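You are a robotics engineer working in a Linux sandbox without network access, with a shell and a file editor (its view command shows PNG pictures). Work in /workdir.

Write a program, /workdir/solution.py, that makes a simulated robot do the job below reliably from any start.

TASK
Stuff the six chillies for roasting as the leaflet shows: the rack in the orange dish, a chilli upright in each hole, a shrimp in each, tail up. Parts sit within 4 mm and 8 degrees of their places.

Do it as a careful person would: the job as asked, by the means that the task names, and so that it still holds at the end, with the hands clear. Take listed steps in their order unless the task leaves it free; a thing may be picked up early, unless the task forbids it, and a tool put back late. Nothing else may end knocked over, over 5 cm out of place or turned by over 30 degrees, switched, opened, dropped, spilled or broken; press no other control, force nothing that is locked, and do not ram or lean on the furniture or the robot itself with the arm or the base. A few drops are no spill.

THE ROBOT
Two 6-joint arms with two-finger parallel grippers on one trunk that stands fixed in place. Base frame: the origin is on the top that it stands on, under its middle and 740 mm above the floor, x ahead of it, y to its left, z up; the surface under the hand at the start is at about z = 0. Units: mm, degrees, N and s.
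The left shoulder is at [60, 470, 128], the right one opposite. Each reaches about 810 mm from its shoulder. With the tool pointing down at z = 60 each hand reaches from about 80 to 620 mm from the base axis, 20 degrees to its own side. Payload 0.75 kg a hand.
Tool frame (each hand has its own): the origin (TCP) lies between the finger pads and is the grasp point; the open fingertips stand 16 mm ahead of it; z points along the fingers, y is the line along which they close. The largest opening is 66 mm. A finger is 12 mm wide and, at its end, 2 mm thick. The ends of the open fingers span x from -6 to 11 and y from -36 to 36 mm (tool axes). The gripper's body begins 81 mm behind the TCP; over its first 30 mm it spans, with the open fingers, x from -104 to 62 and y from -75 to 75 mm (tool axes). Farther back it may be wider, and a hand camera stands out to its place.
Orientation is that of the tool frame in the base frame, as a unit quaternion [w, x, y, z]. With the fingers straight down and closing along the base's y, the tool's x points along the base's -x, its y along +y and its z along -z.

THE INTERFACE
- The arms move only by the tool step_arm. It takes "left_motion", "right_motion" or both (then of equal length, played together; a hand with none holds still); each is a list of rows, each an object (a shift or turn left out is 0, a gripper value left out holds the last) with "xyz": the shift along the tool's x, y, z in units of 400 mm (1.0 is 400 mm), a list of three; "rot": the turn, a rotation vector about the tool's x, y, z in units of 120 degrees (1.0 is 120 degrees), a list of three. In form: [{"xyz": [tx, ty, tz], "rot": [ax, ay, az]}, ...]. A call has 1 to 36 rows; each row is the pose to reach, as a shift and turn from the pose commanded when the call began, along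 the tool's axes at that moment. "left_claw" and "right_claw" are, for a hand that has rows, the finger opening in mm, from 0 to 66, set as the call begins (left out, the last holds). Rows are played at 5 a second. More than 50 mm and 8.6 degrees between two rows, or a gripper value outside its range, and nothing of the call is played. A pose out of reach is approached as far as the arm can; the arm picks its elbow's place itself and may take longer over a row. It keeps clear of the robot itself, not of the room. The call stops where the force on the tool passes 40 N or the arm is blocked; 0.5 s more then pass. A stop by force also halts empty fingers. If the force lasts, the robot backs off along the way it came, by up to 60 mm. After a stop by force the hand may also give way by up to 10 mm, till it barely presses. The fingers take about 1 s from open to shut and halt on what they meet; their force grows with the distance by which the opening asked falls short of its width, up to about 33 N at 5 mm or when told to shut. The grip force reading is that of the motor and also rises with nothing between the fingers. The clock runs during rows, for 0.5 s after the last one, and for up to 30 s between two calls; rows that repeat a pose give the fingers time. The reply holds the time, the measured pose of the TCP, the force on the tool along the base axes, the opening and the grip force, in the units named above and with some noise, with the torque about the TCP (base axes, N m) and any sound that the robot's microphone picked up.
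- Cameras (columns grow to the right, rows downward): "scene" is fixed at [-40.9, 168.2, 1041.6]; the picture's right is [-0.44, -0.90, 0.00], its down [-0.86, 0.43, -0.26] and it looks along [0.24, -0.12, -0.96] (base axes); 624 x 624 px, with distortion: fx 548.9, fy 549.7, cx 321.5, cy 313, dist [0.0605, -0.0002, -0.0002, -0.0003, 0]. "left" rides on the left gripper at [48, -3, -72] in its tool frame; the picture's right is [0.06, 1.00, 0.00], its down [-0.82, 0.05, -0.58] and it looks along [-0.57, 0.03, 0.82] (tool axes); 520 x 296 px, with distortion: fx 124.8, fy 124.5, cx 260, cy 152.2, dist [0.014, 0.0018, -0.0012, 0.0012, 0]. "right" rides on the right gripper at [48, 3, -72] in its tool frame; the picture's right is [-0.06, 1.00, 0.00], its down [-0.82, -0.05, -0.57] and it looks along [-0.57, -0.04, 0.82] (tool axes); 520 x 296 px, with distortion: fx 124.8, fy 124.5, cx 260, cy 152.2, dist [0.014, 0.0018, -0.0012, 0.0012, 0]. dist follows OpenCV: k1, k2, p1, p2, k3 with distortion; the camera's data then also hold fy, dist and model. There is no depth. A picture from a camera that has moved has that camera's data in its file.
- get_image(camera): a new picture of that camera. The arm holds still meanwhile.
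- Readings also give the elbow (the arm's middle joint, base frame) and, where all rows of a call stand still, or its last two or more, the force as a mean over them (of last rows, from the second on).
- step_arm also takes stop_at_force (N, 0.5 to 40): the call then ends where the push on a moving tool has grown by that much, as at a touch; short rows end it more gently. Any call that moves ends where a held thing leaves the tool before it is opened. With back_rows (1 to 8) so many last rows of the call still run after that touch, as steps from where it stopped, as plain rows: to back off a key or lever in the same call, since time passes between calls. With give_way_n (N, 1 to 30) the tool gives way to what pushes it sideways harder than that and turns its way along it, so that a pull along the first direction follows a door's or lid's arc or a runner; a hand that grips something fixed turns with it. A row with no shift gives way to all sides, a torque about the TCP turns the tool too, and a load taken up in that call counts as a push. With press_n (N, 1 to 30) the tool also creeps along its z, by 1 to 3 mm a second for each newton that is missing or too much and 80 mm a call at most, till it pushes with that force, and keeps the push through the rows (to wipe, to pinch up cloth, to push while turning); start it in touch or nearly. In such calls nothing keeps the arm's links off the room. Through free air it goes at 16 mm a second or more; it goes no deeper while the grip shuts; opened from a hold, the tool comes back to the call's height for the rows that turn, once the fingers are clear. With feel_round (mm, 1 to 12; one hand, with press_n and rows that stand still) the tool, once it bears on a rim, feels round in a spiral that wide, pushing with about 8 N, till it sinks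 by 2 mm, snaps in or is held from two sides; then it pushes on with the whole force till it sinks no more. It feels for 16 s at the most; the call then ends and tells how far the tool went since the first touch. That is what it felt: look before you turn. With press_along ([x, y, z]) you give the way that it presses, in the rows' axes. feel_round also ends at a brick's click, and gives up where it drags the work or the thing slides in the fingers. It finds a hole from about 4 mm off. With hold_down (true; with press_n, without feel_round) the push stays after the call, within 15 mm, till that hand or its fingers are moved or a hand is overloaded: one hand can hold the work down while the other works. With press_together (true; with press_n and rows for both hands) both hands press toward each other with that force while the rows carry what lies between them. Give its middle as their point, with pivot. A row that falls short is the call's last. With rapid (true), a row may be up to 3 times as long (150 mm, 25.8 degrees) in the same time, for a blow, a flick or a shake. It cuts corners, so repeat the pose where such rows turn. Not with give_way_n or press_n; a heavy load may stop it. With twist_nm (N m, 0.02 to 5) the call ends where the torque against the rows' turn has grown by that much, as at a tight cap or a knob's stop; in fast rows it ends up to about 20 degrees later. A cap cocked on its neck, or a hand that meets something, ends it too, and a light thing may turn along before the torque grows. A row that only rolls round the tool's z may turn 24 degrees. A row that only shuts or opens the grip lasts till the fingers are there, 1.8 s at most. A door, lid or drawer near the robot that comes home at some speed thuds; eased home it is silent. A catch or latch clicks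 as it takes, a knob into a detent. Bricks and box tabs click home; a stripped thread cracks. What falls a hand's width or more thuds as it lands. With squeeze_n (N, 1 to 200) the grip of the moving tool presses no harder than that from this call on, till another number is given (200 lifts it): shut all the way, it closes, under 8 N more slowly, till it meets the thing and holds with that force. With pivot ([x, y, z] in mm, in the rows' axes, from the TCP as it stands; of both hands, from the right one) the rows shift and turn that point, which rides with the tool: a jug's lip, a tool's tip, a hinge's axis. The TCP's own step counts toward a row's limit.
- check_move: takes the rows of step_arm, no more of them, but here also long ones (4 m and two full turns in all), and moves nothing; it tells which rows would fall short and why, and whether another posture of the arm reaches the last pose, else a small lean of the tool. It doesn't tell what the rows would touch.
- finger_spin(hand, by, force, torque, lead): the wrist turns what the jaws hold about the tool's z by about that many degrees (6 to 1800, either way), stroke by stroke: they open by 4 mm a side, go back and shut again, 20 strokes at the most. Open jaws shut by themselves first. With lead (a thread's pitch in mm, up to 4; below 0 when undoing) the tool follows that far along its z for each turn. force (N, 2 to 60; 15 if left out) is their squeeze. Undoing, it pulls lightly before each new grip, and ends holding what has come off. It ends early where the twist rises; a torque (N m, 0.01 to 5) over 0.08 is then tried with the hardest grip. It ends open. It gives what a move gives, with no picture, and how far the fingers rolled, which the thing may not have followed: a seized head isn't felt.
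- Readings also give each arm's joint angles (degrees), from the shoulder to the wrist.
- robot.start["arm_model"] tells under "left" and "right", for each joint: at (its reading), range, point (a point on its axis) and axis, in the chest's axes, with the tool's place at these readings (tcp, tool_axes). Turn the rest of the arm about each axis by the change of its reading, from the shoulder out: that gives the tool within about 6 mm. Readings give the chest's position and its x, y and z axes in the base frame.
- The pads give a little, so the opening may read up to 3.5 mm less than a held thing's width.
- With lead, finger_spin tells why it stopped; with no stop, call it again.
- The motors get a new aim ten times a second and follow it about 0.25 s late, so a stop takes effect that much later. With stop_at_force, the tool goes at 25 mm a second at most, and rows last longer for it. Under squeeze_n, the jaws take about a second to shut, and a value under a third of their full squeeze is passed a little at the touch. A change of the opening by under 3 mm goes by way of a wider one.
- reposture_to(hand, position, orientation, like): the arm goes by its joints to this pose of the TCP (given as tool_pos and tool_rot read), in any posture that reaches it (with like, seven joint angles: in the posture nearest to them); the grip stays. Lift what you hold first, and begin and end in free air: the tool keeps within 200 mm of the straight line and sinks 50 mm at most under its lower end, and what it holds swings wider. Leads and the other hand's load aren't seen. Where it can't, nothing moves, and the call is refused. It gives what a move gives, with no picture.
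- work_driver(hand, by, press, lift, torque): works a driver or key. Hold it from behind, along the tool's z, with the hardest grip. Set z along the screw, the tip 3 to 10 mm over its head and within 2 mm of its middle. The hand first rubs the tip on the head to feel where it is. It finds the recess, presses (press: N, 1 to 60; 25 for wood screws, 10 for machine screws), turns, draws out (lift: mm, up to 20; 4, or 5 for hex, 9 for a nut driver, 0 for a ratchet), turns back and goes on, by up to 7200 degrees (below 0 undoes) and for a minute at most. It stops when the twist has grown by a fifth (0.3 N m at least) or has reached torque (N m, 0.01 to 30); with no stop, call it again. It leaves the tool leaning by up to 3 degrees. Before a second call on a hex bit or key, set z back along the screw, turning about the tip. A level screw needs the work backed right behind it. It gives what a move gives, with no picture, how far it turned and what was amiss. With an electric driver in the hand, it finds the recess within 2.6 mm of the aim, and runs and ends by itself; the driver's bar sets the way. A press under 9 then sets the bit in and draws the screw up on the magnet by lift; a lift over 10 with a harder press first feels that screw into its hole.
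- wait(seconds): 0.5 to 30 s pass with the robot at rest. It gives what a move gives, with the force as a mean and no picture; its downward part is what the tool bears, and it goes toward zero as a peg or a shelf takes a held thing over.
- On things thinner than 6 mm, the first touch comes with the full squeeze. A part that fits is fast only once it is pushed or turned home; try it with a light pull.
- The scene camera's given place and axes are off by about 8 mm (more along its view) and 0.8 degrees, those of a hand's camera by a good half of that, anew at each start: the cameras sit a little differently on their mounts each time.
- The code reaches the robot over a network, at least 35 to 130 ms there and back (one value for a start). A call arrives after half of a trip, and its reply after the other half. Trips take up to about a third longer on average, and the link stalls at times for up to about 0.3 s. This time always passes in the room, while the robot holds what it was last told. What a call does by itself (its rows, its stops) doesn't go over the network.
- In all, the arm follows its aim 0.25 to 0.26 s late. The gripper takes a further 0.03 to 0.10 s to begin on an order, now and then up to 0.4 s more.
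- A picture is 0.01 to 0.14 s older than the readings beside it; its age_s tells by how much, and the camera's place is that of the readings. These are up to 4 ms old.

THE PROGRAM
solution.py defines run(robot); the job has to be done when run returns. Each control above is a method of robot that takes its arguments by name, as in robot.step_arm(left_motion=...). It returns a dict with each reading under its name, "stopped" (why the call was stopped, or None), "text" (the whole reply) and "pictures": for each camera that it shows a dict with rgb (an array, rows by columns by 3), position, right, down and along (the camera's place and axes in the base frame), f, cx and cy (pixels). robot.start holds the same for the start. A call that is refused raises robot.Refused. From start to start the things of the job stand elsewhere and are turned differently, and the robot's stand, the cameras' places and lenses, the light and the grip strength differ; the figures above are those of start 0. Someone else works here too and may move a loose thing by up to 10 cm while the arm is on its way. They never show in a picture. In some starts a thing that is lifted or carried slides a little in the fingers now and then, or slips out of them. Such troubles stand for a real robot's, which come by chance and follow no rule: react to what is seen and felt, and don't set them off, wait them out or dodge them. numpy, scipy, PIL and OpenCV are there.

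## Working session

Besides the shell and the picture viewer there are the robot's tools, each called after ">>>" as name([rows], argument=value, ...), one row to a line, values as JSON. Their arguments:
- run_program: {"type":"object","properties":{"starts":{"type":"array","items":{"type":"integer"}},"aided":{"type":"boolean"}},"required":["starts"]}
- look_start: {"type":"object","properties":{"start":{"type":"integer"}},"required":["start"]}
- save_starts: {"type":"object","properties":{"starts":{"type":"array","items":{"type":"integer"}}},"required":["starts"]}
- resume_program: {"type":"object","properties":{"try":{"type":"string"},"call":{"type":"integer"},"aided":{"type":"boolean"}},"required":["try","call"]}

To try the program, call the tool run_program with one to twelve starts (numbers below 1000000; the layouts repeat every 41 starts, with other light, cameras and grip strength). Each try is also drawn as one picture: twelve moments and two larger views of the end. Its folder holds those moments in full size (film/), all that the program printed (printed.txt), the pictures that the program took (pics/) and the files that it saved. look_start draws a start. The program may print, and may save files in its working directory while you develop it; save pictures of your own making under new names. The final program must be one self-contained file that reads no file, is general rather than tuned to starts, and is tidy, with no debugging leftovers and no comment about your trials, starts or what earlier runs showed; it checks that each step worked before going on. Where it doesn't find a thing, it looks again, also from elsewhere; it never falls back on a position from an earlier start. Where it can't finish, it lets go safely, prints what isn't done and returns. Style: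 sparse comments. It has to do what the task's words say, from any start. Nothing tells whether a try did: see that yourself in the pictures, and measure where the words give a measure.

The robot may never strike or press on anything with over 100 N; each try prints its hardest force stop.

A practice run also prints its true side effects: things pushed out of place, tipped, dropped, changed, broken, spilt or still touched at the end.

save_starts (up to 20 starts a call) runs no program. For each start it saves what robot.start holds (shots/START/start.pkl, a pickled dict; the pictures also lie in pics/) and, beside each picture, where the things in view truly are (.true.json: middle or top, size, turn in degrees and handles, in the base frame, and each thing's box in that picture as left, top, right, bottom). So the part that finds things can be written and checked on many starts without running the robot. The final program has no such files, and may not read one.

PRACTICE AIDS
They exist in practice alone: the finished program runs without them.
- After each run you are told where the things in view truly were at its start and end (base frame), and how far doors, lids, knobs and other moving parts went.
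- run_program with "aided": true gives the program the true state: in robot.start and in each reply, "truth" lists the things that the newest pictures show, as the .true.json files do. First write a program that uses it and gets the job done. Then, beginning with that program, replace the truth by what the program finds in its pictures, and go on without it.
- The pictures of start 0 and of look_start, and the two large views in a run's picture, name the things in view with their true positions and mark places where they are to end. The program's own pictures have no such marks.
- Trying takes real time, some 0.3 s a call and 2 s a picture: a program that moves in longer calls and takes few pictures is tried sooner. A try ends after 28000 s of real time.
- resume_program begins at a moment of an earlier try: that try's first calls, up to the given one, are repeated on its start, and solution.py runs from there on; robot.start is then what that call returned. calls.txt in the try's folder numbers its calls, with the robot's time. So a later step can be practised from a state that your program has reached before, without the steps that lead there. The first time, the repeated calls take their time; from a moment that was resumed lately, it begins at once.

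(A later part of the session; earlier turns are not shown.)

```bash
cd /workdir; cat src/bench.py; sed -n 1,169p src/shapes.py | grep -n "class \|def \|^[A-Z]"; grep -n "def fit" -A48 src/vision.py
```

```text
# ------------------------------------------------------------------- bench

# Views for the left arm, mirrored for the right: target, distance, the tool's heading, and the way and angle of the slant.
TOUR = [((260, 290), 370, 180, 0, 0), ((230, 30), 320, 180, -90, 12), ((400, 20), 290, 180, 0, 20), ((280, 130), 330, -90, -90, 15),
        ((280, 300), 290, 90, 0, 20), ((290, 40), 250, 135, -60, 30), ((270, 290), 270, -135, -90, 25), ((300, 0), 230, -120, -30, 25)]
FLATS = ("shrimp board", "dish", "rack", "chilli board")
OPEN, LEAFLET_BAR = 66, 0.55


class Setback(Exception):
    """A step went wrong; it may be tried again."""


class Bench:
    """What is known of the things on the top, and the ways to move among them and look at them."""

    def __init__(self, robot):
        self.robot = robot
        self.arms = [Arm(robot, "right"), Arm(robot, "left")]
        self.world = World(self.arms)
        self.parts, self.parked, self.doubted = [], set(), set()
        self.leaflet, self.leaflet_score = flat_pose(460, 0, -90), LEAFLET_BAR
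        self.charted, self.seated, self.fallen, self.views = False, False, False, {}

    def carrier(self, name):
        return partial(self.world.spot, name) if name else pose

    def lying(self, food):
        return [part for part in self.parts if part.kind is food and part.hole is None and all(part is not arm.held for arm in self.arms)]

    def standing(self, food, hole):
        return next((part for part in self.parts if part.kind is food and part.hole == hole), None)

    def count(self, food):
        return sum(part.kind is food for part in self.parts)

    def nearer_arm(self, point):
        return min(self.arms, key=lambda arm: np.linalg.norm(arm.chain.shoulder - point))

    def room(self, mover, skip=()):
        room = Room()
        room.posts += [(0, 0, radius, top) for radius, top in ((62, 50), (48, 130), (32, 1100))]
        room.box(self.leaflet @ pose(rot([-20, 0, 0])), [-350, -8, -50], [350, 200, 290])
        for arm in self.arms:
            room.posts += [(*arm.chain.shoulder[:2], radius, top) for radius, top in ((116, 84), (76, 190))]
            if arm is not mover and arm not in skip:
                room.add(arm_balls(arm, arm.q, np.vstack([HAND_BALLS, [[0, 0, -35, 55]]])))
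        frames = [(name, self.world.spot(name)) for name in self.world.known if name not in skip]
        if self.seated and "dish" not in skip:
            frames.append(("dish", shifted(self.world.spot("rack"), -FLOOR * UP)))
        for part in self.parts:
            if part.kind is RACK and part not in skip:
                frames.append(("rack", part.T))
            elif part not in skip:
                room.add(placed(part.T, part.kind.balls))
        for name, T in frames:
            for low, high in BOXES[name]:
                room.box(T, low, high)
        return room

    def free_space(self, arm, skip=()):
        """The room to keep clear of; while things are unaccounted for, it takes in all that may stand on the top."""
        room = self.room(arm, (arm.held, *skip))
        if not self.charted:
            room.box(pose(), [100, -600, 0], [520, 600, 110 if any(part.hole is not None for part in self.parts) else 80])
        return room

    @staticmethod
    def balls(arm):
        hand = hand_balls(arm.opening)
        return hand if arm.held is None else np.vstack([hand, placed(arm.held.local, arm.held.kind.balls)])

    # Moving

    def check(self, arm, went):
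        part = arm.held
        if part is not None and not (part.hold.width[0] < arm.opening < part.hold.width[1] and arm.squeeze > 3):
            self.lose(arm)
            raise Setback(f"the {part.kind.name} left the fingers")
        if not went:
            raise Setback(f"the {arm.side} arm was stopped: {arm.reply['stopped']}")

    def lose(self, arm):
        part, arm.held, arm.load = arm.held, None, 0.0
        self.parts.remove(part)
        self.fallen = part.kind is RACK
        arm.grip(part.hold.release)

    def travel(self, arm, q):
        route = None if q is None else find_route(arm, self.free_space(arm), q, self.balls(arm))
        if route is None:
            raise Setback(f"the {arm.side} arm has no clear way")
        self.parked.discard(arm)
        self.check(arm, arm.follow(route, rest=2))

    def reach(self, arm, T, step=12.0, within=None, point=(0, 0, 0), **options):
        path = arm.line(T, step)
        if path is None:
            raise Setback(f"the {arm.side} arm doesn't reach")
        self.check(arm, arm.follow(path, **options))
        if within:
            self.check(arm, arm.settle(T, within, point))
        return apply(arm.T, point) - apply(T, point)

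    def park(self, arm):
        if arm not in self.parked:
            self.travel(arm, arm.solve(pose(tool_axes(180, 0), [300, arm.chain.shoulder[1], 220])))
            self.parked.add(arm)

    def other(self, arm):
        return self.arms[arm is self.arms[0]]

    def make_way(self, arm):
        if self.other(arm).held is None:
            self.park(self.other(arm))

    def open_wide(self, arm):
        if arm.held is None and arm.opening < OPEN - 3:
            arm.grip(OPEN, rows=2)

    # Looking

    def look(self, arm):
        view = View(arm, self.robot.get_image(camera=arm.side)["pictures"][arm.side])
        if not self.charted and arm.opening > OPEN - 3:
            self.world.seat_camera(view)
        view.shown, missed = self.world.absorb(view, lambda name: self.room(arm, [name]))
        self.doubted = (self.doubted | missed) - view.shown
        self.views[arm] = view
        return view

    def prospect(self, arm, q, name):
        """How much of a flat thing's outline, lengthwise and across, a picture from q would show."""
        now, arm.q = arm.q, q
        room = self.room(arm, [name])
        edges = self.world.in_sight(self.views[arm], name, arm.camera(q, arm.error)[0], self.world.x, lambda name: room)
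        arm.q = now
        lengthwise = np.sum(np.abs(edges[:, 1, 0]) > 0.7)
        return np.sqrt(lengthwise * (len(edges) - lengthwise))

    def peer(self, arm, name, options, tries=2):
        """Look for a partly hidden thing from the best of these postures, till it shows where it was thought."""
        room, balls = self.free_space(arm), self.balls(arm)
        options = [q for q in options if q is not None and strain(q) < 3 and clearance(arm, room, q, balls) > 25]
        options.sort(key=lambda q: np.abs(q - arm.q).sum() / 25 - min(self.prospect(arm, q, name), 35))
        for q in options[:tries]:
            self.travel(arm, q)
            view = self.look(arm)
            if name in view.shown:
                return view
        return None

    def glance(self, arm, target, *wish):
        self.make_way(arm)
        self.open_wide(arm)
        q = gaze(arm, self.free_space(arm), self.balls(arm), np.asarray(target, float), *wish)
        if q is None:
            return None
        self.travel(arm, q)
        return self.look(arm)

    def tour(self, arm, shift=0.0):
        side = np.sign(arm.chain.shoulder[1])
        for (x, y), distance, head, toward, slant in TOUR:
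            view = self.glance(arm, (x - shift / 2, side * (y + shift), 0), distance, side * head, side * toward, slant)
            if view is not None:
                yield view

    def admit(self, view, name):
        """Look for a flat thing in a picture. Of its two like ways round, it gets the one nearer to what it had."""
        world, before = self.world, self.world.x[SPOTS[name]][2]

        def guesses(lift):
            return [(x, y, before + wrap(yaw - before, 180)) for score, x, y, yaw in flat_guesses(view, name, lift)[:3] if score > 0.36]

        places = guesses(world.stance[name][2, 3])
        if name == "rack" and self.fallen:
            # It may have come down on the dish's rim or on a board's edge.
            starts = [flat_pose(*place, lift) for lift in (0, 13, 26) for place in guesses(lift)]
            fits = [self.measure(RACK, T, raised(T, DECK), [8, 5, 3, 5, 5, 6], [view], [name]) for T in starts]
            fits = [found for found in fits if found.quality > 0.7 and found.count > 90]
            if not fits:
                return False
            place, world.stance[name] = split(max(fits, key=lambda found: found.quality).T)
            places = [place]
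            if max(gap(world.stance[name], pose())) < 2.5:
                world.stance[name] = pose()
        found = world.admit(view, name, places, lambda name: self.room(view.arm, [name]))
        if found:
            self.doubted.discard(name)
        return found

    def survey(self):
        """Find the flat things, and from them how each arm differs from its readings."""
        world = self.world
        for arm in self.arms:
            before = world.x.copy(), world.P.copy(), set(world.known)
            for shift in (0, 50, -50):
                agreed = 0
                for view in self.tour(arm, shift):
                    agreed += min(len(view.shown), 2)
                    for name in FLATS:
                        if name not in world.known and (world.known or name == FLATS[0] or shift):
                            self.admit(view, name)
                    if "rack" in world.known:
                        for score, *place in leaflet_guesses(view, world.x[SPOTS["rack"]][0] + 50):
                            if score > self.leaflet_score:
                                self.leaflet, self.leaflet_score = flat_pose(*place), score
                if agreed >= 7 and not self.doubted:
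                    break
                world.keep(before[0].copy(), before[1].copy())
                world.known, self.doubted = set(before[2]), set()
            else:
                raise Setback(f"the {arm.side} hand's pictures don't agree with each other")
        self.doubted.clear()
        self.locate(*(name for name in FLATS if name not in world.known))
        if self.leaflet_score == LEAFLET_BAR:
            self.leaflet[0, 3] = 15 + max(apply(world.spot(name), EDGES[name][:, 0])[:, 0].max() for name in FLATS)
        self.charted = True

    def locate(self, *names):
        """Find these flat things anew: first near where they were, then anywhere."""
        world, charted = self.world, self.charted
        missing = [name for name in FLATS if name in names]
        world.known -= set(missing)
        self.charted = False
        lookers = [self.other(arm) if arm.held.kind is RACK else arm for arm in self.arms if arm.held is not None]
        try:
            while missing:
                last = world.spot(missing[0])[:3, 3]
                arms = lookers or sorted(self.arms, key=lambda arm: arm is not self.nearer_arm(last))
                near = (self.glance(arms[0], last, 300, head) for head in (180, 130, -130) if last.any())
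                for view in chain(filter(None, near), *(self.tour(arm, shift) for shift in (0, 60) for arm in arms)):
                    missing = [name for name in missing if not self.admit(view, name)]
                    if not missing:
                        return
                raise Setback("not found: " + ", ".join(missing))
        finally:
            self.charted = charted

    def confirm(self, arm, *names):
        """Make sure that these flat things stand where they were thought."""
        unsure = [name for name in names if name in self.doubted or name not in self.world.known]
        if unsure and all(name in self.world.known for name in unsure):
            view = self.glance(arm, self.world.spot(unsure[0])[:3, 3], 240, 180)
            unsure = [name for name in unsure if view is None or name not in view.shown]
        if unsure:
            self.locate(*unsure)

    def ground(self, x, y):
        """What a thing at this spot lies on, and how high that is."""
        for name, height in (("rack", DECK), ("dish", FLOOR), ("chilli board", BOARD), ("shrimp board", BOARD)):
            T = self.world.spot(name)
            if name in self.world.known and np.all(np.abs(apply(inv(T), [x, y, 0])[:2]) < BOXES[name][0][1][:2]):
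                return name, T[2, 3] + height
        return None, 0.0

    def measure(self, kind, guess, pivot, spread, views, skip):
        hides = self.room(views[0].arm, skip).hides
        return fit(kind, guess, pivot, spread, [(view, hides) for view in views])

    def measure_lying(self, food, T, view, skip, wide=1.0):
        return self.measure(food, T, pose(None, food.centre(T)), [1, 1, 5 * wide, 3.5 * wide, 3.5 * wide, 0.7], [view], skip)

    def in_full_view(self, view, food, T, skip, within):
        eye, pts = view.C[:3, 3], apply(T, food.shape.centres)
        distance = np.linalg.norm(eye - food.centre(T))
        seen = view.clear(view.pixels(pts), 6) & ~self.room(view.arm, skip).hides(eye, pts)
        return seen.mean() > 0.8 and distance < within and eye[2] - food.centre(T)[2] > 0.6 * distance

    def review(self, view, food, wanted=None):
        """Bring the list of lying parts up to date with a picture."""
        for part in self.lying(food):
            if part is wanted or self.in_full_view(view, food, part.T, [part], 240):
                found = self.measure_lying(food, part.T, view, [part])
                if found.quality > food.bar - 0.14 * (part is wanted and gap(found.T, part.T)[0] < 7) and found.count > 20:
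                    part.put(found.T)
                elif part is wanted or found.quality < food.bar - 0.15:
                    self.parts.remove(part)
        for level in (0.7 * BOARD, FLOOR + DECK):
            for _, x, y, yaw, rest in food.guesses(view, level) if self.count(food) < 6 else []:
                name, ground = self.ground(x, y)
                T = food.lying(x, y, yaw, rest, ground)
                if abs(ground - level) < 10 and self.count(food) < 6 and self.is_new(food, T) and self.in_full_view(view, food, T, [], 330):
                    tries = [self.measure_lying(food, food.lying(x, y, yaw + turn, rest, ground), view, [], 1.6) for turn in food.turns]
                    found = max(tries, key=lambda found: found.quality)
                    if found.quality > food.bar and self.is_new(food, found.T):
                        self.parts.append(Part(food, self.carrier(name), found.T))

    def is_new(self, food, T):
        room = Room()
        for part in self.parts:
            room.add(placed(part.T, part.kind.balls))
        return np.median(room.gaps(placed(T, food.balls * [1, 1, 1, 0]))) > 2

    def search(self, food):
        """Look till all six are accounted for: on their board, round the dish, and then everywhere."""
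        board, dish = self.world.spot(food.board), self.world.spot("rack" if self.seated else "dish")
        spots = [board[:3, 3] + [x, y, 0] for x, y in ((-70, 0), (-100, 70), (-100, -70), (10, 70), (10, -70), (50, 0))]
        spots += [(board[:3, 3] + dish[:3, 3]) / 2] + [apply(dish, [x, y, 0]) for x, y in ((0, 0), (0, 110), (0, -110), (140, 0), (-140, 0))]
        spots += sorted((np.array([x, y, 0.0]) for x in (150, 290, 430) for y in range(-560, 561, 160)),
                        key=lambda spot: np.linalg.norm(spot - board[:3, 3]))
        for k, spot in enumerate(spots):
            if self.count(food) == 6:
                return
            view = self.glance(self.nearer_arm(spot + 0.3 * board[:3, 3]), spot, 210, 180 + 25 * ((k + 1) % 3 - 1))
            if view is not None:
                self.review(view, food)
5:LENGTH, WAIST, MOUTH, BORE = 72.0, 28.0, 16.0, 13.7
8:class Shape:
11:    def __init__(self, x, z, radii, widths):
18:    def flanks(self, eye):
32:    def ring(self, k, n, radius=None):
37:    def end(self, k, n, eye):
46:    def edges(surface, eye):
50:class Pod(Shape):
51:    def __init__(self):
57:    def outline(self, eye):
66:def find_mouth(view, seat):
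71:    def ring(radius):
80:def walled_in(eye, pts):
87:class Curl(Shape):
90:    def __init__(self, straight=36.0, bend=24.3):
98:    def outline(self, eye):
114:Fit = namedtuple("Fit", "T count quality")
117:def fit(kind, guess, pivot, spread, sights, search=True, filled=True):
124:    def traces(z):
133:    def filling(view, rim, pts, px, normal):
140:    def score(Z):
```

```bash
cd /workdir; sed -n 2566,2576p runs/036_start44/solution.py; for r in runs/037*; do grep -m1 '#aud' $r/trace.txt | cut -c1-170; done; grep -h '#pair\|#drawn\|#aud\|#plan' runs/036_start46/trace.txt | cut -c1-200 | head -50; cat dev/pair.py
```

```text
            if p: note('stands',food.name,versus(p),'posture',*J.posture(p))
    traced(Job,'inspect',False,insp)
    def now(J,hole): return brief(truth_of(J,hole,LOG[-1][2].get('truth')))
    def mouth(J,r,dt,arm,*holes):
        if len(holes)==2:
            c=apply(inv(J.world.spot('rack'))@arm.T,pad(0))-[HOLES[holes[0]][0],0,LENGTH]
            note('#pair',holes[0],rk(),now(J,holes[0]),'|',now(J,holes[1]),'||',r.ravel(),'tips',c,'w',arm.opening,'f',arm.squeeze)
    traced(Job,'sight_mouths',False,mouth)
    traced(Job,'draw_together',True,lambda J,r,dt,c: note('#drawn',c,rk(),' | '.join(f'{now(J,h):19s}' for h in range(6))))
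    traced(Job,'plan_clasp',False,lambda J,r,dt,c: note('#plan',r.arm.side,r.how,f'{r.score:.0f} {dt:.1f}s'))
    def after(J,r,dt):
 473   865s  #aud  R1,-1,0 1/14/12 1.4,-10,-2 X | 5/18/1 -6.2,-5,4 X  | 0/13/4 1.5,-7,1 X   | 2/8/-1 5.0,2,-1 X   | 1/9/0 5.3,-1,-3 X   | 0/1/1 4.2,1,0       5s
 545  1047s  #aud  R1,-1,0 2/7/-1 6.1,1,-2     | 2/14/10 3.8,-8,-2 X | 3/11/4 3.8,-6,-2 X  | 2/5/0 6.0,1,-2      | 2/7/-1 7.1,-2,-2    | 1/5/1 6.1,-1,-2     3s
 448   832s  #aud  R0,-1,0 2/17/10 0.2,-9,1 X  | 1/12/-1 4.2,-3,-2 X | 1/11/6 3.4,-7,0 X   | 3/9/1 3.9,4,-1 X    | 2/6/-1 4.2,3,-2     | 4/4/1 -1.5,1,1      8s
 470   887s  #aud  R0,0,-1 4/18/7 -4.6,-10,3 X | 1/15/3 0.7,-6,1 X   | 0/8/8 3.6,-7,-1 X   | 0/5/2 6.1,-0,-1     | 3/6/2 5.3,-2,-2     | 0/12/6 2.8,5,-1 X   5s
 574  1097s  #aud  R1,0,-2 5/15/10 4.8,-7,-4 X | 2/9/-2 5.6,5,-3 X   | 2/17/26 2.6,-4,-2 X | 2/9/3 6.5,2,-3 X    | 4/10/1 7.2,-1,-3 X  | 4/9/0 6.3,-2,-3 X   6s
 463   852s  #aud  R1,-1,0 3/15/8 1.5,-10,0 X  | 3/16/-2 -0.4,-7,1 X | 2/11/6 3.5,-8,-1 X  | 2/3/4 4.9,2,-1      | 2/5/1 4.1,1,-1      | 1/8/0 5.2,-1,-2     7s
 537   984s  #aud  R-1,0,0 2/8/6 6.3,-3,-2 X   | 4/17/-4 1.1,-6,1 X  | 2/11/6 2.9,-8,0 X   | 2/7/3 3.2,-0,-1     | 0/8/4 4.6,0,-2 X    | 1/3/1 4.4,3,-1 X    7s
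 628  1123s    #plan left (90, 0) -1 0.0s
 630  1125s    #pair 1 R-1,0,0 2/5/-1 5.0,1,-2 X | 0/7/-1 5.0,-1,-2 X || [ 2.3 -0.4  1.3 -1.1] tips [ 0.8  2.1 40.2] w 65.5 f 0.1
 638  1138s    #pair 1 R-1,0,0 6/4/-1 -1.7,0,2 | 7/9/1 -1.2,7,2 X || [-3.9 -0.9 -3.9  2.5] tips [ 1.4  0.3 -3.9] w 26.8 f 3.0
 640  1140s   #drawn 1 R-1,0,0 1/10/0 5.4,2,-3 X   | 4/9/0 1.5,5,0 X     | 6/15/0 6.7,1,-5 X   | 1/10/3 5.9,1,-3 X   | 4/8/1 2.4,6,-1 X    | 1/10/-9 6.1,-4,-3 X
 640  1140s    #plan left (90, 0) -1 0.0s
 642  1142s    #pair 0 R-1,0,0 1/10/0 5.4,2,-3 X | 1/10/3 5.9,1,-3 X || [2.2 0.4 1.9 0.1] tips [ 0.2  0.2 39.2] w 31.7 f 0.0
 649  1153s    #pair 0 R-1,0,0 7/2/2 -1.3,2,0 | 6/3/2 1.1,2,0 || [-5.3 -1.  -3.5  0.9] tips [ 0.4 -0.4 -6.5] w 27.1 f 3.3
 651  1156s   #drawn 0 R-1,0,0 5/6/2 1.3,3,-1      | 3/9/-1 3.3,4,-1 X   | 6/16/0 6.7,1,-5 X   | 3/6/1 3.9,3,-2 X    | 4/9/2 3.3,6,-1 X    | 1/10/-9 5.7,-3,-3 X
 651  1156s    #plan left (90, 0) -1 0.1s
 653  1157s    #pair 2 R-1,0,0 6/16/0 6.7,1,-5 X | 1/10/-9 5.7,-3,-3 X || [ 4.3 -0.6  2.4 -0.4] tips [-1.1  0.2 38. ] w 32.0 f 0.0
 653  1157s    #plan left (90, 0) -0 0.1s
 655  1159s    #pair 2 R-1,0,0 6/16/0 6.7,1,-5 X | 1/10/-9 5.7,-3,-3 X || [ 4.3 -0.7  2.3 -0.3] tips [ 2.1  0.4 42.3] w 32.0 f 0.1
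 663  1171s    #pair 2 R-1,0,0 7/4/0 -0.6,2,0 | 6/3/-7 -0.0,-2,0 || [-5.  -0.7 -3.8  0.2] tips [-0.2  0.2 -7.4] w 26.9 f 3.9
 665  1174s   #drawn 2 R-1,0,0 2/8/2 3.5,3,-2 X    | 3/10/-1 4.6,5,-2 X  | 4/6/0 1.3,1,-1      | 3/8/1 4.4,4,-2 X    | 3/9/2 3.7,5,-1 X    | 3/5/-7 2.6,-4,-1 X 
 674  1186s  #aud  R-1,0,0 2/8/2 3.5,3,-2 X    | 3/10/-1 4.6,5,-2 X  | 4/6/0 1.3,1,-1      | 3/8/1 4.4,4,-2 X    | 3/9/2 3.7,5,-1 X    | 3/5/-7 2.6,-4,-1 X  4s
 748  1302s    #plan left (90, 0) -1 0.0s
 750  1304s    #pair 1 R-1,0,0 1/8/0 5.5,-1,-2 X | 2/5/1 5.2,2,-1 X || [1.9 0.5 1.4 0.3] tips [ 0.9 -0.3 39.8] w 65.9 f 0.0
 757  1315s    #pair 1 R-2,1,0 6/1/1 -0.2,-2,1 | 7/2/5 -0.0,4,1 X || [-4.1  0.3 -4.5  1.4] tips [-0.3  0.6 -7.1] w 27.1 f 4.6
 759  1318s   #drawn 1 R-2,1,0 1/10/1 5.4,2,-3 X   | 3/5/0 2.6,-3,-1     | 0/9/0 5.8,2,-3 X    | 3/12/2 5.4,5,-3 X   | 5/4/6 2.4,6,-1 X    | 5/12/0 7.4,1,-4 X  
 759  1318s    #plan left (90, 0) -1 0.0s
 761  1320s    #pair 0 R-2,1,0 1/10/1 5.4,2,-3 X | 3/12/2 5.4,5,-3 X || [ 2.2 -0.2  2.1  2.6] tips [-1.1 -0.  40.2] w 32.1 f 0.1
 768  1331s    #pair 0 R-3,1,0 7/9/-1 -1.0,-3,1 X | 6/3/1 -0.8,1,0 || [-5.1  0.3 -4.  -0.1] tips [-1.2 -0.  -4.4] w 25.1 f 3.3
 770  1334s   #drawn 0 R-3,1,0 5/13/-4 -0.4,-4,-1 X | 2/6/1 4.8,-3,-1 X   | 0/9/0 6.7,1,-3 X    | 4/5/1 1.1,2,-1      | 3/6/6 2.7,5,-1 X    | 5/12/0 6.5,0,-4 X  
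 770  1334s    #plan left (90, 0) -1 0.1s
 772  1335s    #pair 2 R-3,1,0 0/9/0 6.7,1,-3 X | 5/12/0 6.5,0,-4 X || [ 2.1 -0.3  4.   1.1] tips [ 0.5 -1.9 43.5] w 30.6 f 0.0
 772  1335s    #plan left (90, 0) -0 0.0s
 774  1336s    #pair 2 R-3,1,0 0/9/0 6.7,1,-3 X | 5/12/0 6.5,0,-4 X || [ 2.  -0.5  3.9  1.2] tips [ 0.1 -0.4 39.1] w 30.6 f 0.0
 781  1345s    #pair 2 R-2,1,0 7/3/1 -0.6,2,0 | 7/0/-3 -1.3,-2,1 || [-4.6 -1.3 -5.1  0.9] tips [ 0.3  0.7 -5.2] w 25.1 f 2.7
 783  1348s   #drawn 2 R-2,1,0 5/14/-3 -0.4,-4,-1 X | 0/8/1 5.5,-1,-2 X   | 1/9/1 5.2,3,-3 X    | 4/7/0 2.6,4,-2 X    | 2/7/7 4.6,6,-2 X    | 1/8/-4 5.0,-2,-2 X 
 792  1360s  #aud  R-2,1,0 5/14/-3 -0.4,-4,-1 X | 0/8/1 5.5,-1,-2 X   | 1/9/1 5.2,3,-3 X    | 4/7/0 2.6,4,-2 X    | 2/7/7 4.6,6,-2 X    | 1/8/-4 5.0,-2,-2 X  4s
 834  1433s    #plan left (90, 0) -1 0.0s
 836  1435s    #pair 1 R-2,1,0 0/8/1 5.5,-1,-2 X | 0/8/1 5.2,2,-2 X || [ 1.6  0.2  1.8 -0.5] tips [-2.7  1.4 41.7] w 65.8 f 0.1
 846  1449s    #pair 1 R-3,1,0 6/1/5 -0.6,-3,0 | 7/1/2 -1.1,1,1 || [-4.6 -0.2 -4.7  0.5] tips [-0.6  0.  -7.1] w 26.8 f 2.6
 848  1452s   #drawn 1 R-3,1,0 0/6/-1 5.5,0,-1 X   | 0/8/6 5.7,-3,-2 X   | 1/11/0 5.8,2,-3 X   | 1/10/0 5.2,3,-3 X   | 5/2/3 1.6,2,0       | 2/10/-4 5.4,-2,-3 X
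 848  1452s    #plan left (90, 0) -1 0.0s
 850  1453s    #pair 0 R-3,1,0 0/6/-1 5.5,0,-1 X | 1/10/0 5.2,3,-3 X || [ 1.7 -0.   1.9  1. ] tips [-1.2  0.5 41.8] w 31.6 f 0.1
 858  1466s    #pair 0 R-3,1,0 7/3/0 -1.7,1,2 | 6/3/-2 -0.4,0,0 || [-5.1 -0.4 -4.3 -0.1] tips [-0.7  0.2 -6.4] w 26.4 f 2.7
 860  1468s   #drawn 0 R-3,1,0 4/3/0 2.8,1,0       | 0/8/6 5.4,-4,-2 X   | 1/11/0 6.1,2,-3 X   | 4/6/-3 1.8,0,-1     | 3/4/3 2.9,2,-1      | 2/10/-3 5.4,-2,-3 X
 860  1468s    #plan left (90, 0) -1 0.0s
 862  1470s    #pair 2 R-3,1,0 1/11/0 6.1,2,-3 X | 2/10/-3 5.4,-2,-3 X || [ 2.  -0.7  3.   0.1] tips [-0.1 -0.7 41.8] w 31.3 f 0.0
 871  1480s    #pair 2 R-2,0,0 7/4/1 -0.6,2,0 | 7/2/-3 -2.3,-2,1 || [-4.8 -1.5 -4.9  0.5] tips [ 0.3  0.8 -5. ] w 25.2 f 2.3
 873  1482s   #drawn 2 R-2,0,0 1/7/0 4.6,1,-2 X    | 1/9/6 5.4,-4,-3 X   | 4/8/1 2.0,3,-2 X    | 3/7/-4 3.7,1,-2 X   | 1/7/3 6.1,2,-2 X    | 5/3/-3 0.9,-2,0    
 882  1494s  #aud  R-2,0,0 1/7/0 4.6,1,-2 X    | 1/9/6 5.4,-4,-3 X   | 4/8/1 2.0,3,-2 X    | 3/7/-4 3.7,1,-2 X   | 1/7/3 6.1,2,-2 X    | 5/3/-3 0.9,-2,0     4s
 902  1534s    #plan left (90, 0) -1 0.0s
 904  1536s    #pair 1 R-2,0,0 2/10/-2 5.4,2,-3 X | 1/7/3 6.1,2,-2 X || [ 2.7 -0.   2.   0.2] tips [-0.3  0.2 40.8] w 65.5 f 0.0
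 912  1549s    #pair 1 R-2,0,0 7/3/1 -0.6,3,0 | 7/6/-1 -1.0,4,1 || [-4.4 -1.3 -4.9  1.6] tips [ 0.4  0.7 -6.8] w 26.3 f 2.5
 914  1551s   #drawn 1 R-2,0,0 1/8/0 5.9,1,-2 X    | 3/8/1 3.0,4,-2 X    | 2/10/1 4.3,3,-3 X   | 2/9/-5 4.6,1,-3 X   | 5/7/-2 1.8,5,-1 X   | 3/5/-2 2.2,-3,-1   
 914  1551s    #plan left (90, 0) -1 0.0s
 916  1552s    #pair 0 R-2,0,0 1/8/0 5.9,1,-2 X | 2/9/-5 4.6,1,-3 X || [ 2.4 -0.1  0.7  1.6] tips [-0.6  1.2 40.5] w 31.3 f 0.0
import sys,re
exec(open('/workdir/dev/snap.py').read())
h=open('/workdir/dev/hooks.py').read(); STATE={'truth':None}
exec(h[h.index('def truth_of'):h.index('def est(')])
for n in sys.argv[1:]:
    L,S,F=loaded(n); tr=open(rundir(n)+'/trace.txt').read().split('\n')
    for l in tr:
        if '#pair' in l and re.search(r'tips \[.* -\d[\d.]* *\] w',l):
            k=int(l.split()[0]); c=int(l.split()[3]); o=[]
            for j in (k-2,k,k+1,k+2,k+4):
                if j<len(L): o.append(' & '.join(f"{brief(truth_of(None,hh,L[j][2].get('truth'))).replace(' X',''):16s}" for hh in (c,c+3)))
            print(n[4:],k,c,' | '.join(o[:4]),re.sub(r' +',' ',l[l.index('||')+2:]).replace('tips ',''))
```

```bash
cd /workdir; sed -n 1,169p src/shapes.py
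```

```text
# ------------------------------------------------------------------ shapes

LENGTH, WAIST, MOUTH, BORE = 72.0, 28.0, 16.0, 13.7


class Shape:
    """Rings strung along a line in the x-z plane; `radii` lie in that plane and `widths` across it."""

    def __init__(self, x, z, radii, widths):
        self.centres, self.radii = np.c_[x, 0 * x, z], radii
        self.stretch = np.c_[np.ones(len(x)), widths / radii, np.ones(len(x))]
        step = np.gradient(self.centres, axis=0)
        self.along, self.slope = unit(step), np.gradient(np.maximum(radii, widths)) / np.linalg.norm(step, axis=1)
        self.balls = np.c_[self.centres, np.maximum(radii, widths)][1:-1:3]

    def flanks(self, eye):
        """Where lines of sight graze the body: points with outward normals, and their rings."""
        d = (eye - self.centres) / self.stretch
        ahead = (d * self.along).sum(1)
        across = d - ahead[:, None] * self.along + 1e-9
        c = (self.radii + self.slope * ahead) / np.linalg.norm(across, axis=1)
        u, s = unit(across), np.sqrt(np.maximum(1 - c * c, 0))
        out = []
        for side in (1, -1):
            radial = c[:, None] * u + side * s[:, None] * np.cross(self.along, u)
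            normal = unit((radial - self.slope[:, None] * self.along) / self.stretch)
            out.append(np.stack([self.centres + self.radii[:, None] * radial * self.stretch, normal], 1)[s > 0.3])
        return np.vstack(out), np.tile(np.flatnonzero(s > 0.3), 2)

    def ring(self, k, n, radius=None):
        a = 2 * np.pi * (np.arange(n) + 0.5) / n
        radial = np.cos(a)[:, None] * np.cross([0, 1, 0], self.along[k]) + np.sin(a)[:, None] * [0, 1, 0]
        return np.stack([self.centres[k] + (radius or self.radii[k]) * radial * self.stretch[k], unit(radial / self.stretch[k])], 1)

    def end(self, k, n, eye):
        """The part of an end's rim that lies on the outline."""
        ring, out = self.ring(k, n), self.along[k] * (1 if k else -1)
        sight = unit(eye - ring[:, 0])
        side, facing = ((ring[:, 1] - self.slope[k] * self.along[k]) * sight).sum(1), sight @ out
        normal = unit(np.abs(facing)[:, None] * ring[:, 1] + np.abs(side)[:, None] * out + 1e-9)
        return np.stack([ring[:, 0], normal], 1)[side * facing < 0]

    @staticmethod
    def edges(surface, eye):
        return np.stack([surface[:, 0], unit(np.cross(eye - surface[:, 0], surface[:, 1]))], 1)


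class Pod(Shape):
    def __init__(self):
        z = np.linspace(1, LENGTH, 22)
        radii = np.interp(z, (0, 3.5, 10, 20, 30, 45, 60, LENGTH), (1.1, 3.1, 6.4, 9.3, 12.2, 14.9, 16.9, MOUTH))
        super().__init__(0 * z, z, radii, radii)
        self.balls = np.vstack([self.balls[:-1], np.c_[self.ring(-1, 8, MOUTH - 3)[:, 0] - [0, 0, 4], np.full(8, 4.5)]])

    def outline(self, eye):
        """Edges as points and directions, and which of them border the mouth's bright rim."""
        edges = self.edges(np.vstack([self.flanks(eye)[0], self.end(0, 8, eye), self.end(-1, 28, eye)]), eye)
        is_open = unit(eye - self.centres[-1])[2] > 0.25
        if is_open:
            edges = np.vstack([edges[edges[:, 0, 2] < LENGTH - 1], circle(self.centres[-1], BORE, 30) * [[1], [-1]]])
        return edges, (edges[:, 0, 2] > LENGTH - 1) & is_open


def find_mouth(view, seat):
    """Where a seated chilli's mouth lies in its seat's frame, by the bright ring of the cut; None if there is no such ring."""
    x, y = stencil_grid(8, 0.25)
    mouths, ways = np.c_[x.ravel(), y.ravel()], circle([0, 0, 0], 1, 40)[:, 0, :2]

    def ring(radius):
        z = LENGTH - mouths @ ways.T * radius / (LENGTH - WAIST)
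        return sample(view.lemon, view.pixels(apply(seat, np.dstack([mouths[:, None] + radius * ways, z]))))

    inner, middle, outer = (ring((BORE + MOUTH) / 2 + mm) for mm in (-2.45, 0, 2.45))
    score = np.sqrt(np.maximum(middle - inner, 0) * np.maximum(middle - outer, 0)).mean(axis=1)
    return np.average(mouths, 0, np.maximum(score - 0.9 * score.max(), 0)) if score.max() > 2 else None


def walled_in(eye, pts):
    """Which points in a chilli's frame don't show through its mouth."""
    depth = LENGTH - pts[:, 2:]
    passing = pts + (eye - pts) * depth / (eye[2] - pts[:, 2:])
    return (depth[:, 0] > 0) & (np.hypot(passing[:, 0], passing[:, 1]) > BORE - 2.5)


class Curl(Shape):
    root, tip = 26, 1.1

    def __init__(self, straight=36.0, bend=24.3):
        s = np.linspace(0.9, 93.1, 33)
        a = np.clip((s - straight) / bend, 0, np.pi / 2)
        rest = s - straight - a * bend
        x, z = bend * (1 - np.cos(a)) + rest * np.sin(a), straight + bend * np.sin(a) + rest * np.cos(a)
        knots, s, body = (0, 5, 14, 25, 37, 50, 62, 73, 82, 94), np.linspace(0, 94, 33), (6, 7.9, 8.6, 8.6, 8.2, 7, 5.7)
        super().__init__(x, z, np.interp(s, knots, [*body, 3.9, 3.2, 2]), np.interp(s, knots, [*body, 4.2, 5.3, 6]))

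    def outline(self, eye):
        """Edges as points and directions, and which of them border the red tail."""
        (flanks, rings), head = self.flanks(eye), self.end(0, 8, eye)
        sight, ahead = unit(eye - self.centres[self.root]), self.along[-1]
        edges, red = self.edges(np.vstack([flanks, head]), eye), np.r_[rings > self.root, np.zeros(len(head), bool)]
        if abs(sight @ ahead) < 0.85:
            across = unit(np.cross(sight, ahead))
            band = self.ring(self.root, 16)
            band = band[band[:, 1] @ unit(sight - (sight @ ahead) * ahead) > 0.5]
            band = np.stack([band[:, 0] - 1.2 * ahead, np.cross(ahead, band[:, 1])], 1)
            fan = np.array([[self.centres[-1] + self.tip * ahead + [0, y, 0], [0, np.sign(across[1]), 0] if abs(across[1]) > 0.4 else across] for y in np.linspace(-4, 4, 6)])
            edges, red = np.vstack([edges, band, fan]), np.r_[red, np.ones(len(band) + len(fan), bool)]
        seen = ~shaded(eye, edges[:, 0], np.c_[self.centres, self.radii - 1.5][:self.root - 2], both_ways=True)
        return edges[seen], red[seen]


Fit = namedtuple("Fit", "T count quality")


def fit(kind, guess, pivot, spread, sights, search=True, filled=True):
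    """Lay a thing's outline on pictures, turning and shifting it about the frame `pivot` within `spread`.

    `sights` pairs each view with a test for hidden points; `filled` also counts the colour inside the outline."""
    colour = kind.colour if filled else None
    spread, local, z = np.asarray(spread, float), inv(pivot) @ guess, np.zeros(6)

    def traces(z):
        T = pivot @ twist(z * spread) @ local
        for view, hidden in sights:
            edges, rim = kind.outline(apply(inv(T), view.C[:3, 3]))
            pts, px, normal = view.trace(edges, inv(view.C) @ T)
            ok = view.clear(px, 2) & (pts[:, 2] > 0.4 * np.linalg.norm(pts, axis=1)) & ~hidden(view.C[:3, 3], apply(T, edges[:, 0]))
            if ok.any():
                yield view, edges[ok], rim[ok], pts[ok], px[ok], normal[ok]

    def filling(view, rim, pts, px, normal):
        if colour is None:
            return 0.0
        inward = normal * view.focal[0] / pts[:, 2:]
        contrast = sum(np.sign(mm) * sample(view.likeness[colour], px + mm * inward) for mm in (-5, -2, 2, 5))
        return 0.5 * contrast[..., ~rim].sum(-1) * len(rim) / max(np.sum(~rim), 20)

    def score(Z):
        turns = Rotation.from_rotvec(Z[:, :3] * spread[:3], degrees=True).as_matrix().transpose(0, 2, 1)
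        total = np.zeros(len(Z))
        for view, edges, rim, pts, _, normal in seen:
            px = view.pixels(apply(pivot, apply(local, edges[:, 0]) @ turns + (Z[:, 3:] * spread[3:])[:, None]))
            strength = view.edge_strength(px, normal)
            if kind.tone == "flush" and rim.any():
                inner, outer = (sample(view.flush, px[:, rim] + way * normal[rim]) for way in (1.5, -1.5))
                strength[:, rim] = np.clip((inner - outer) / 0.25, 0, 1.5)
            total += strength.sum(1) + filling(view, rim, pts, px, normal)
        return total / 2

    if search:
        seen = list(traces(z))
        z = best_of_draws(score, 1.3 * np.eye(6), rounds=5, draws=200)
    for reach in (3, 3, 2, 2, 1.5):
        H, g, count, merit = np.eye(6), -z, 0, 0.0
        centre = apply(pivot, z[3:] * spread[3:])
        for view, _, rim, pts, px, normal in traces(z):
            offset, contrast = np.where(rim, find_edges(getattr(view, kind.tone), px, normal, reach), find_edges(view.soft, px, normal, reach))
            moves = np.c_[turn_columns(view.C, pivot[:3, :3].T, centre), shift_columns(view.C) @ pivot[:3, :3]]
            slopes = view.slopes(pts, normal)
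            J = -slopes @ moves * spread
            weight = (contrast > 0.07) / (1 + (4 * offset / reach) ** 2)
            H, g, count = H + J.T @ (J * weight[:, None]), g + J.T @ (weight * offset), count + len(px)
            met = np.sum((contrast > 0.07) & (np.abs(offset) < np.maximum(0.9, 0.6 * np.linalg.norm(slopes[:, 3:], axis=1))))
            share = 0 if colour is None else min(np.sum(~rim) / 20, 1)
            merit += (1 - share / 2) * met + 0.7 * filling(view, rim, pts, px, normal)
        z = z + np.linalg.solve(H, g)
    return Fit(pivot @ twist(z * spread) @ local, count, merit / max(count, 1))
```

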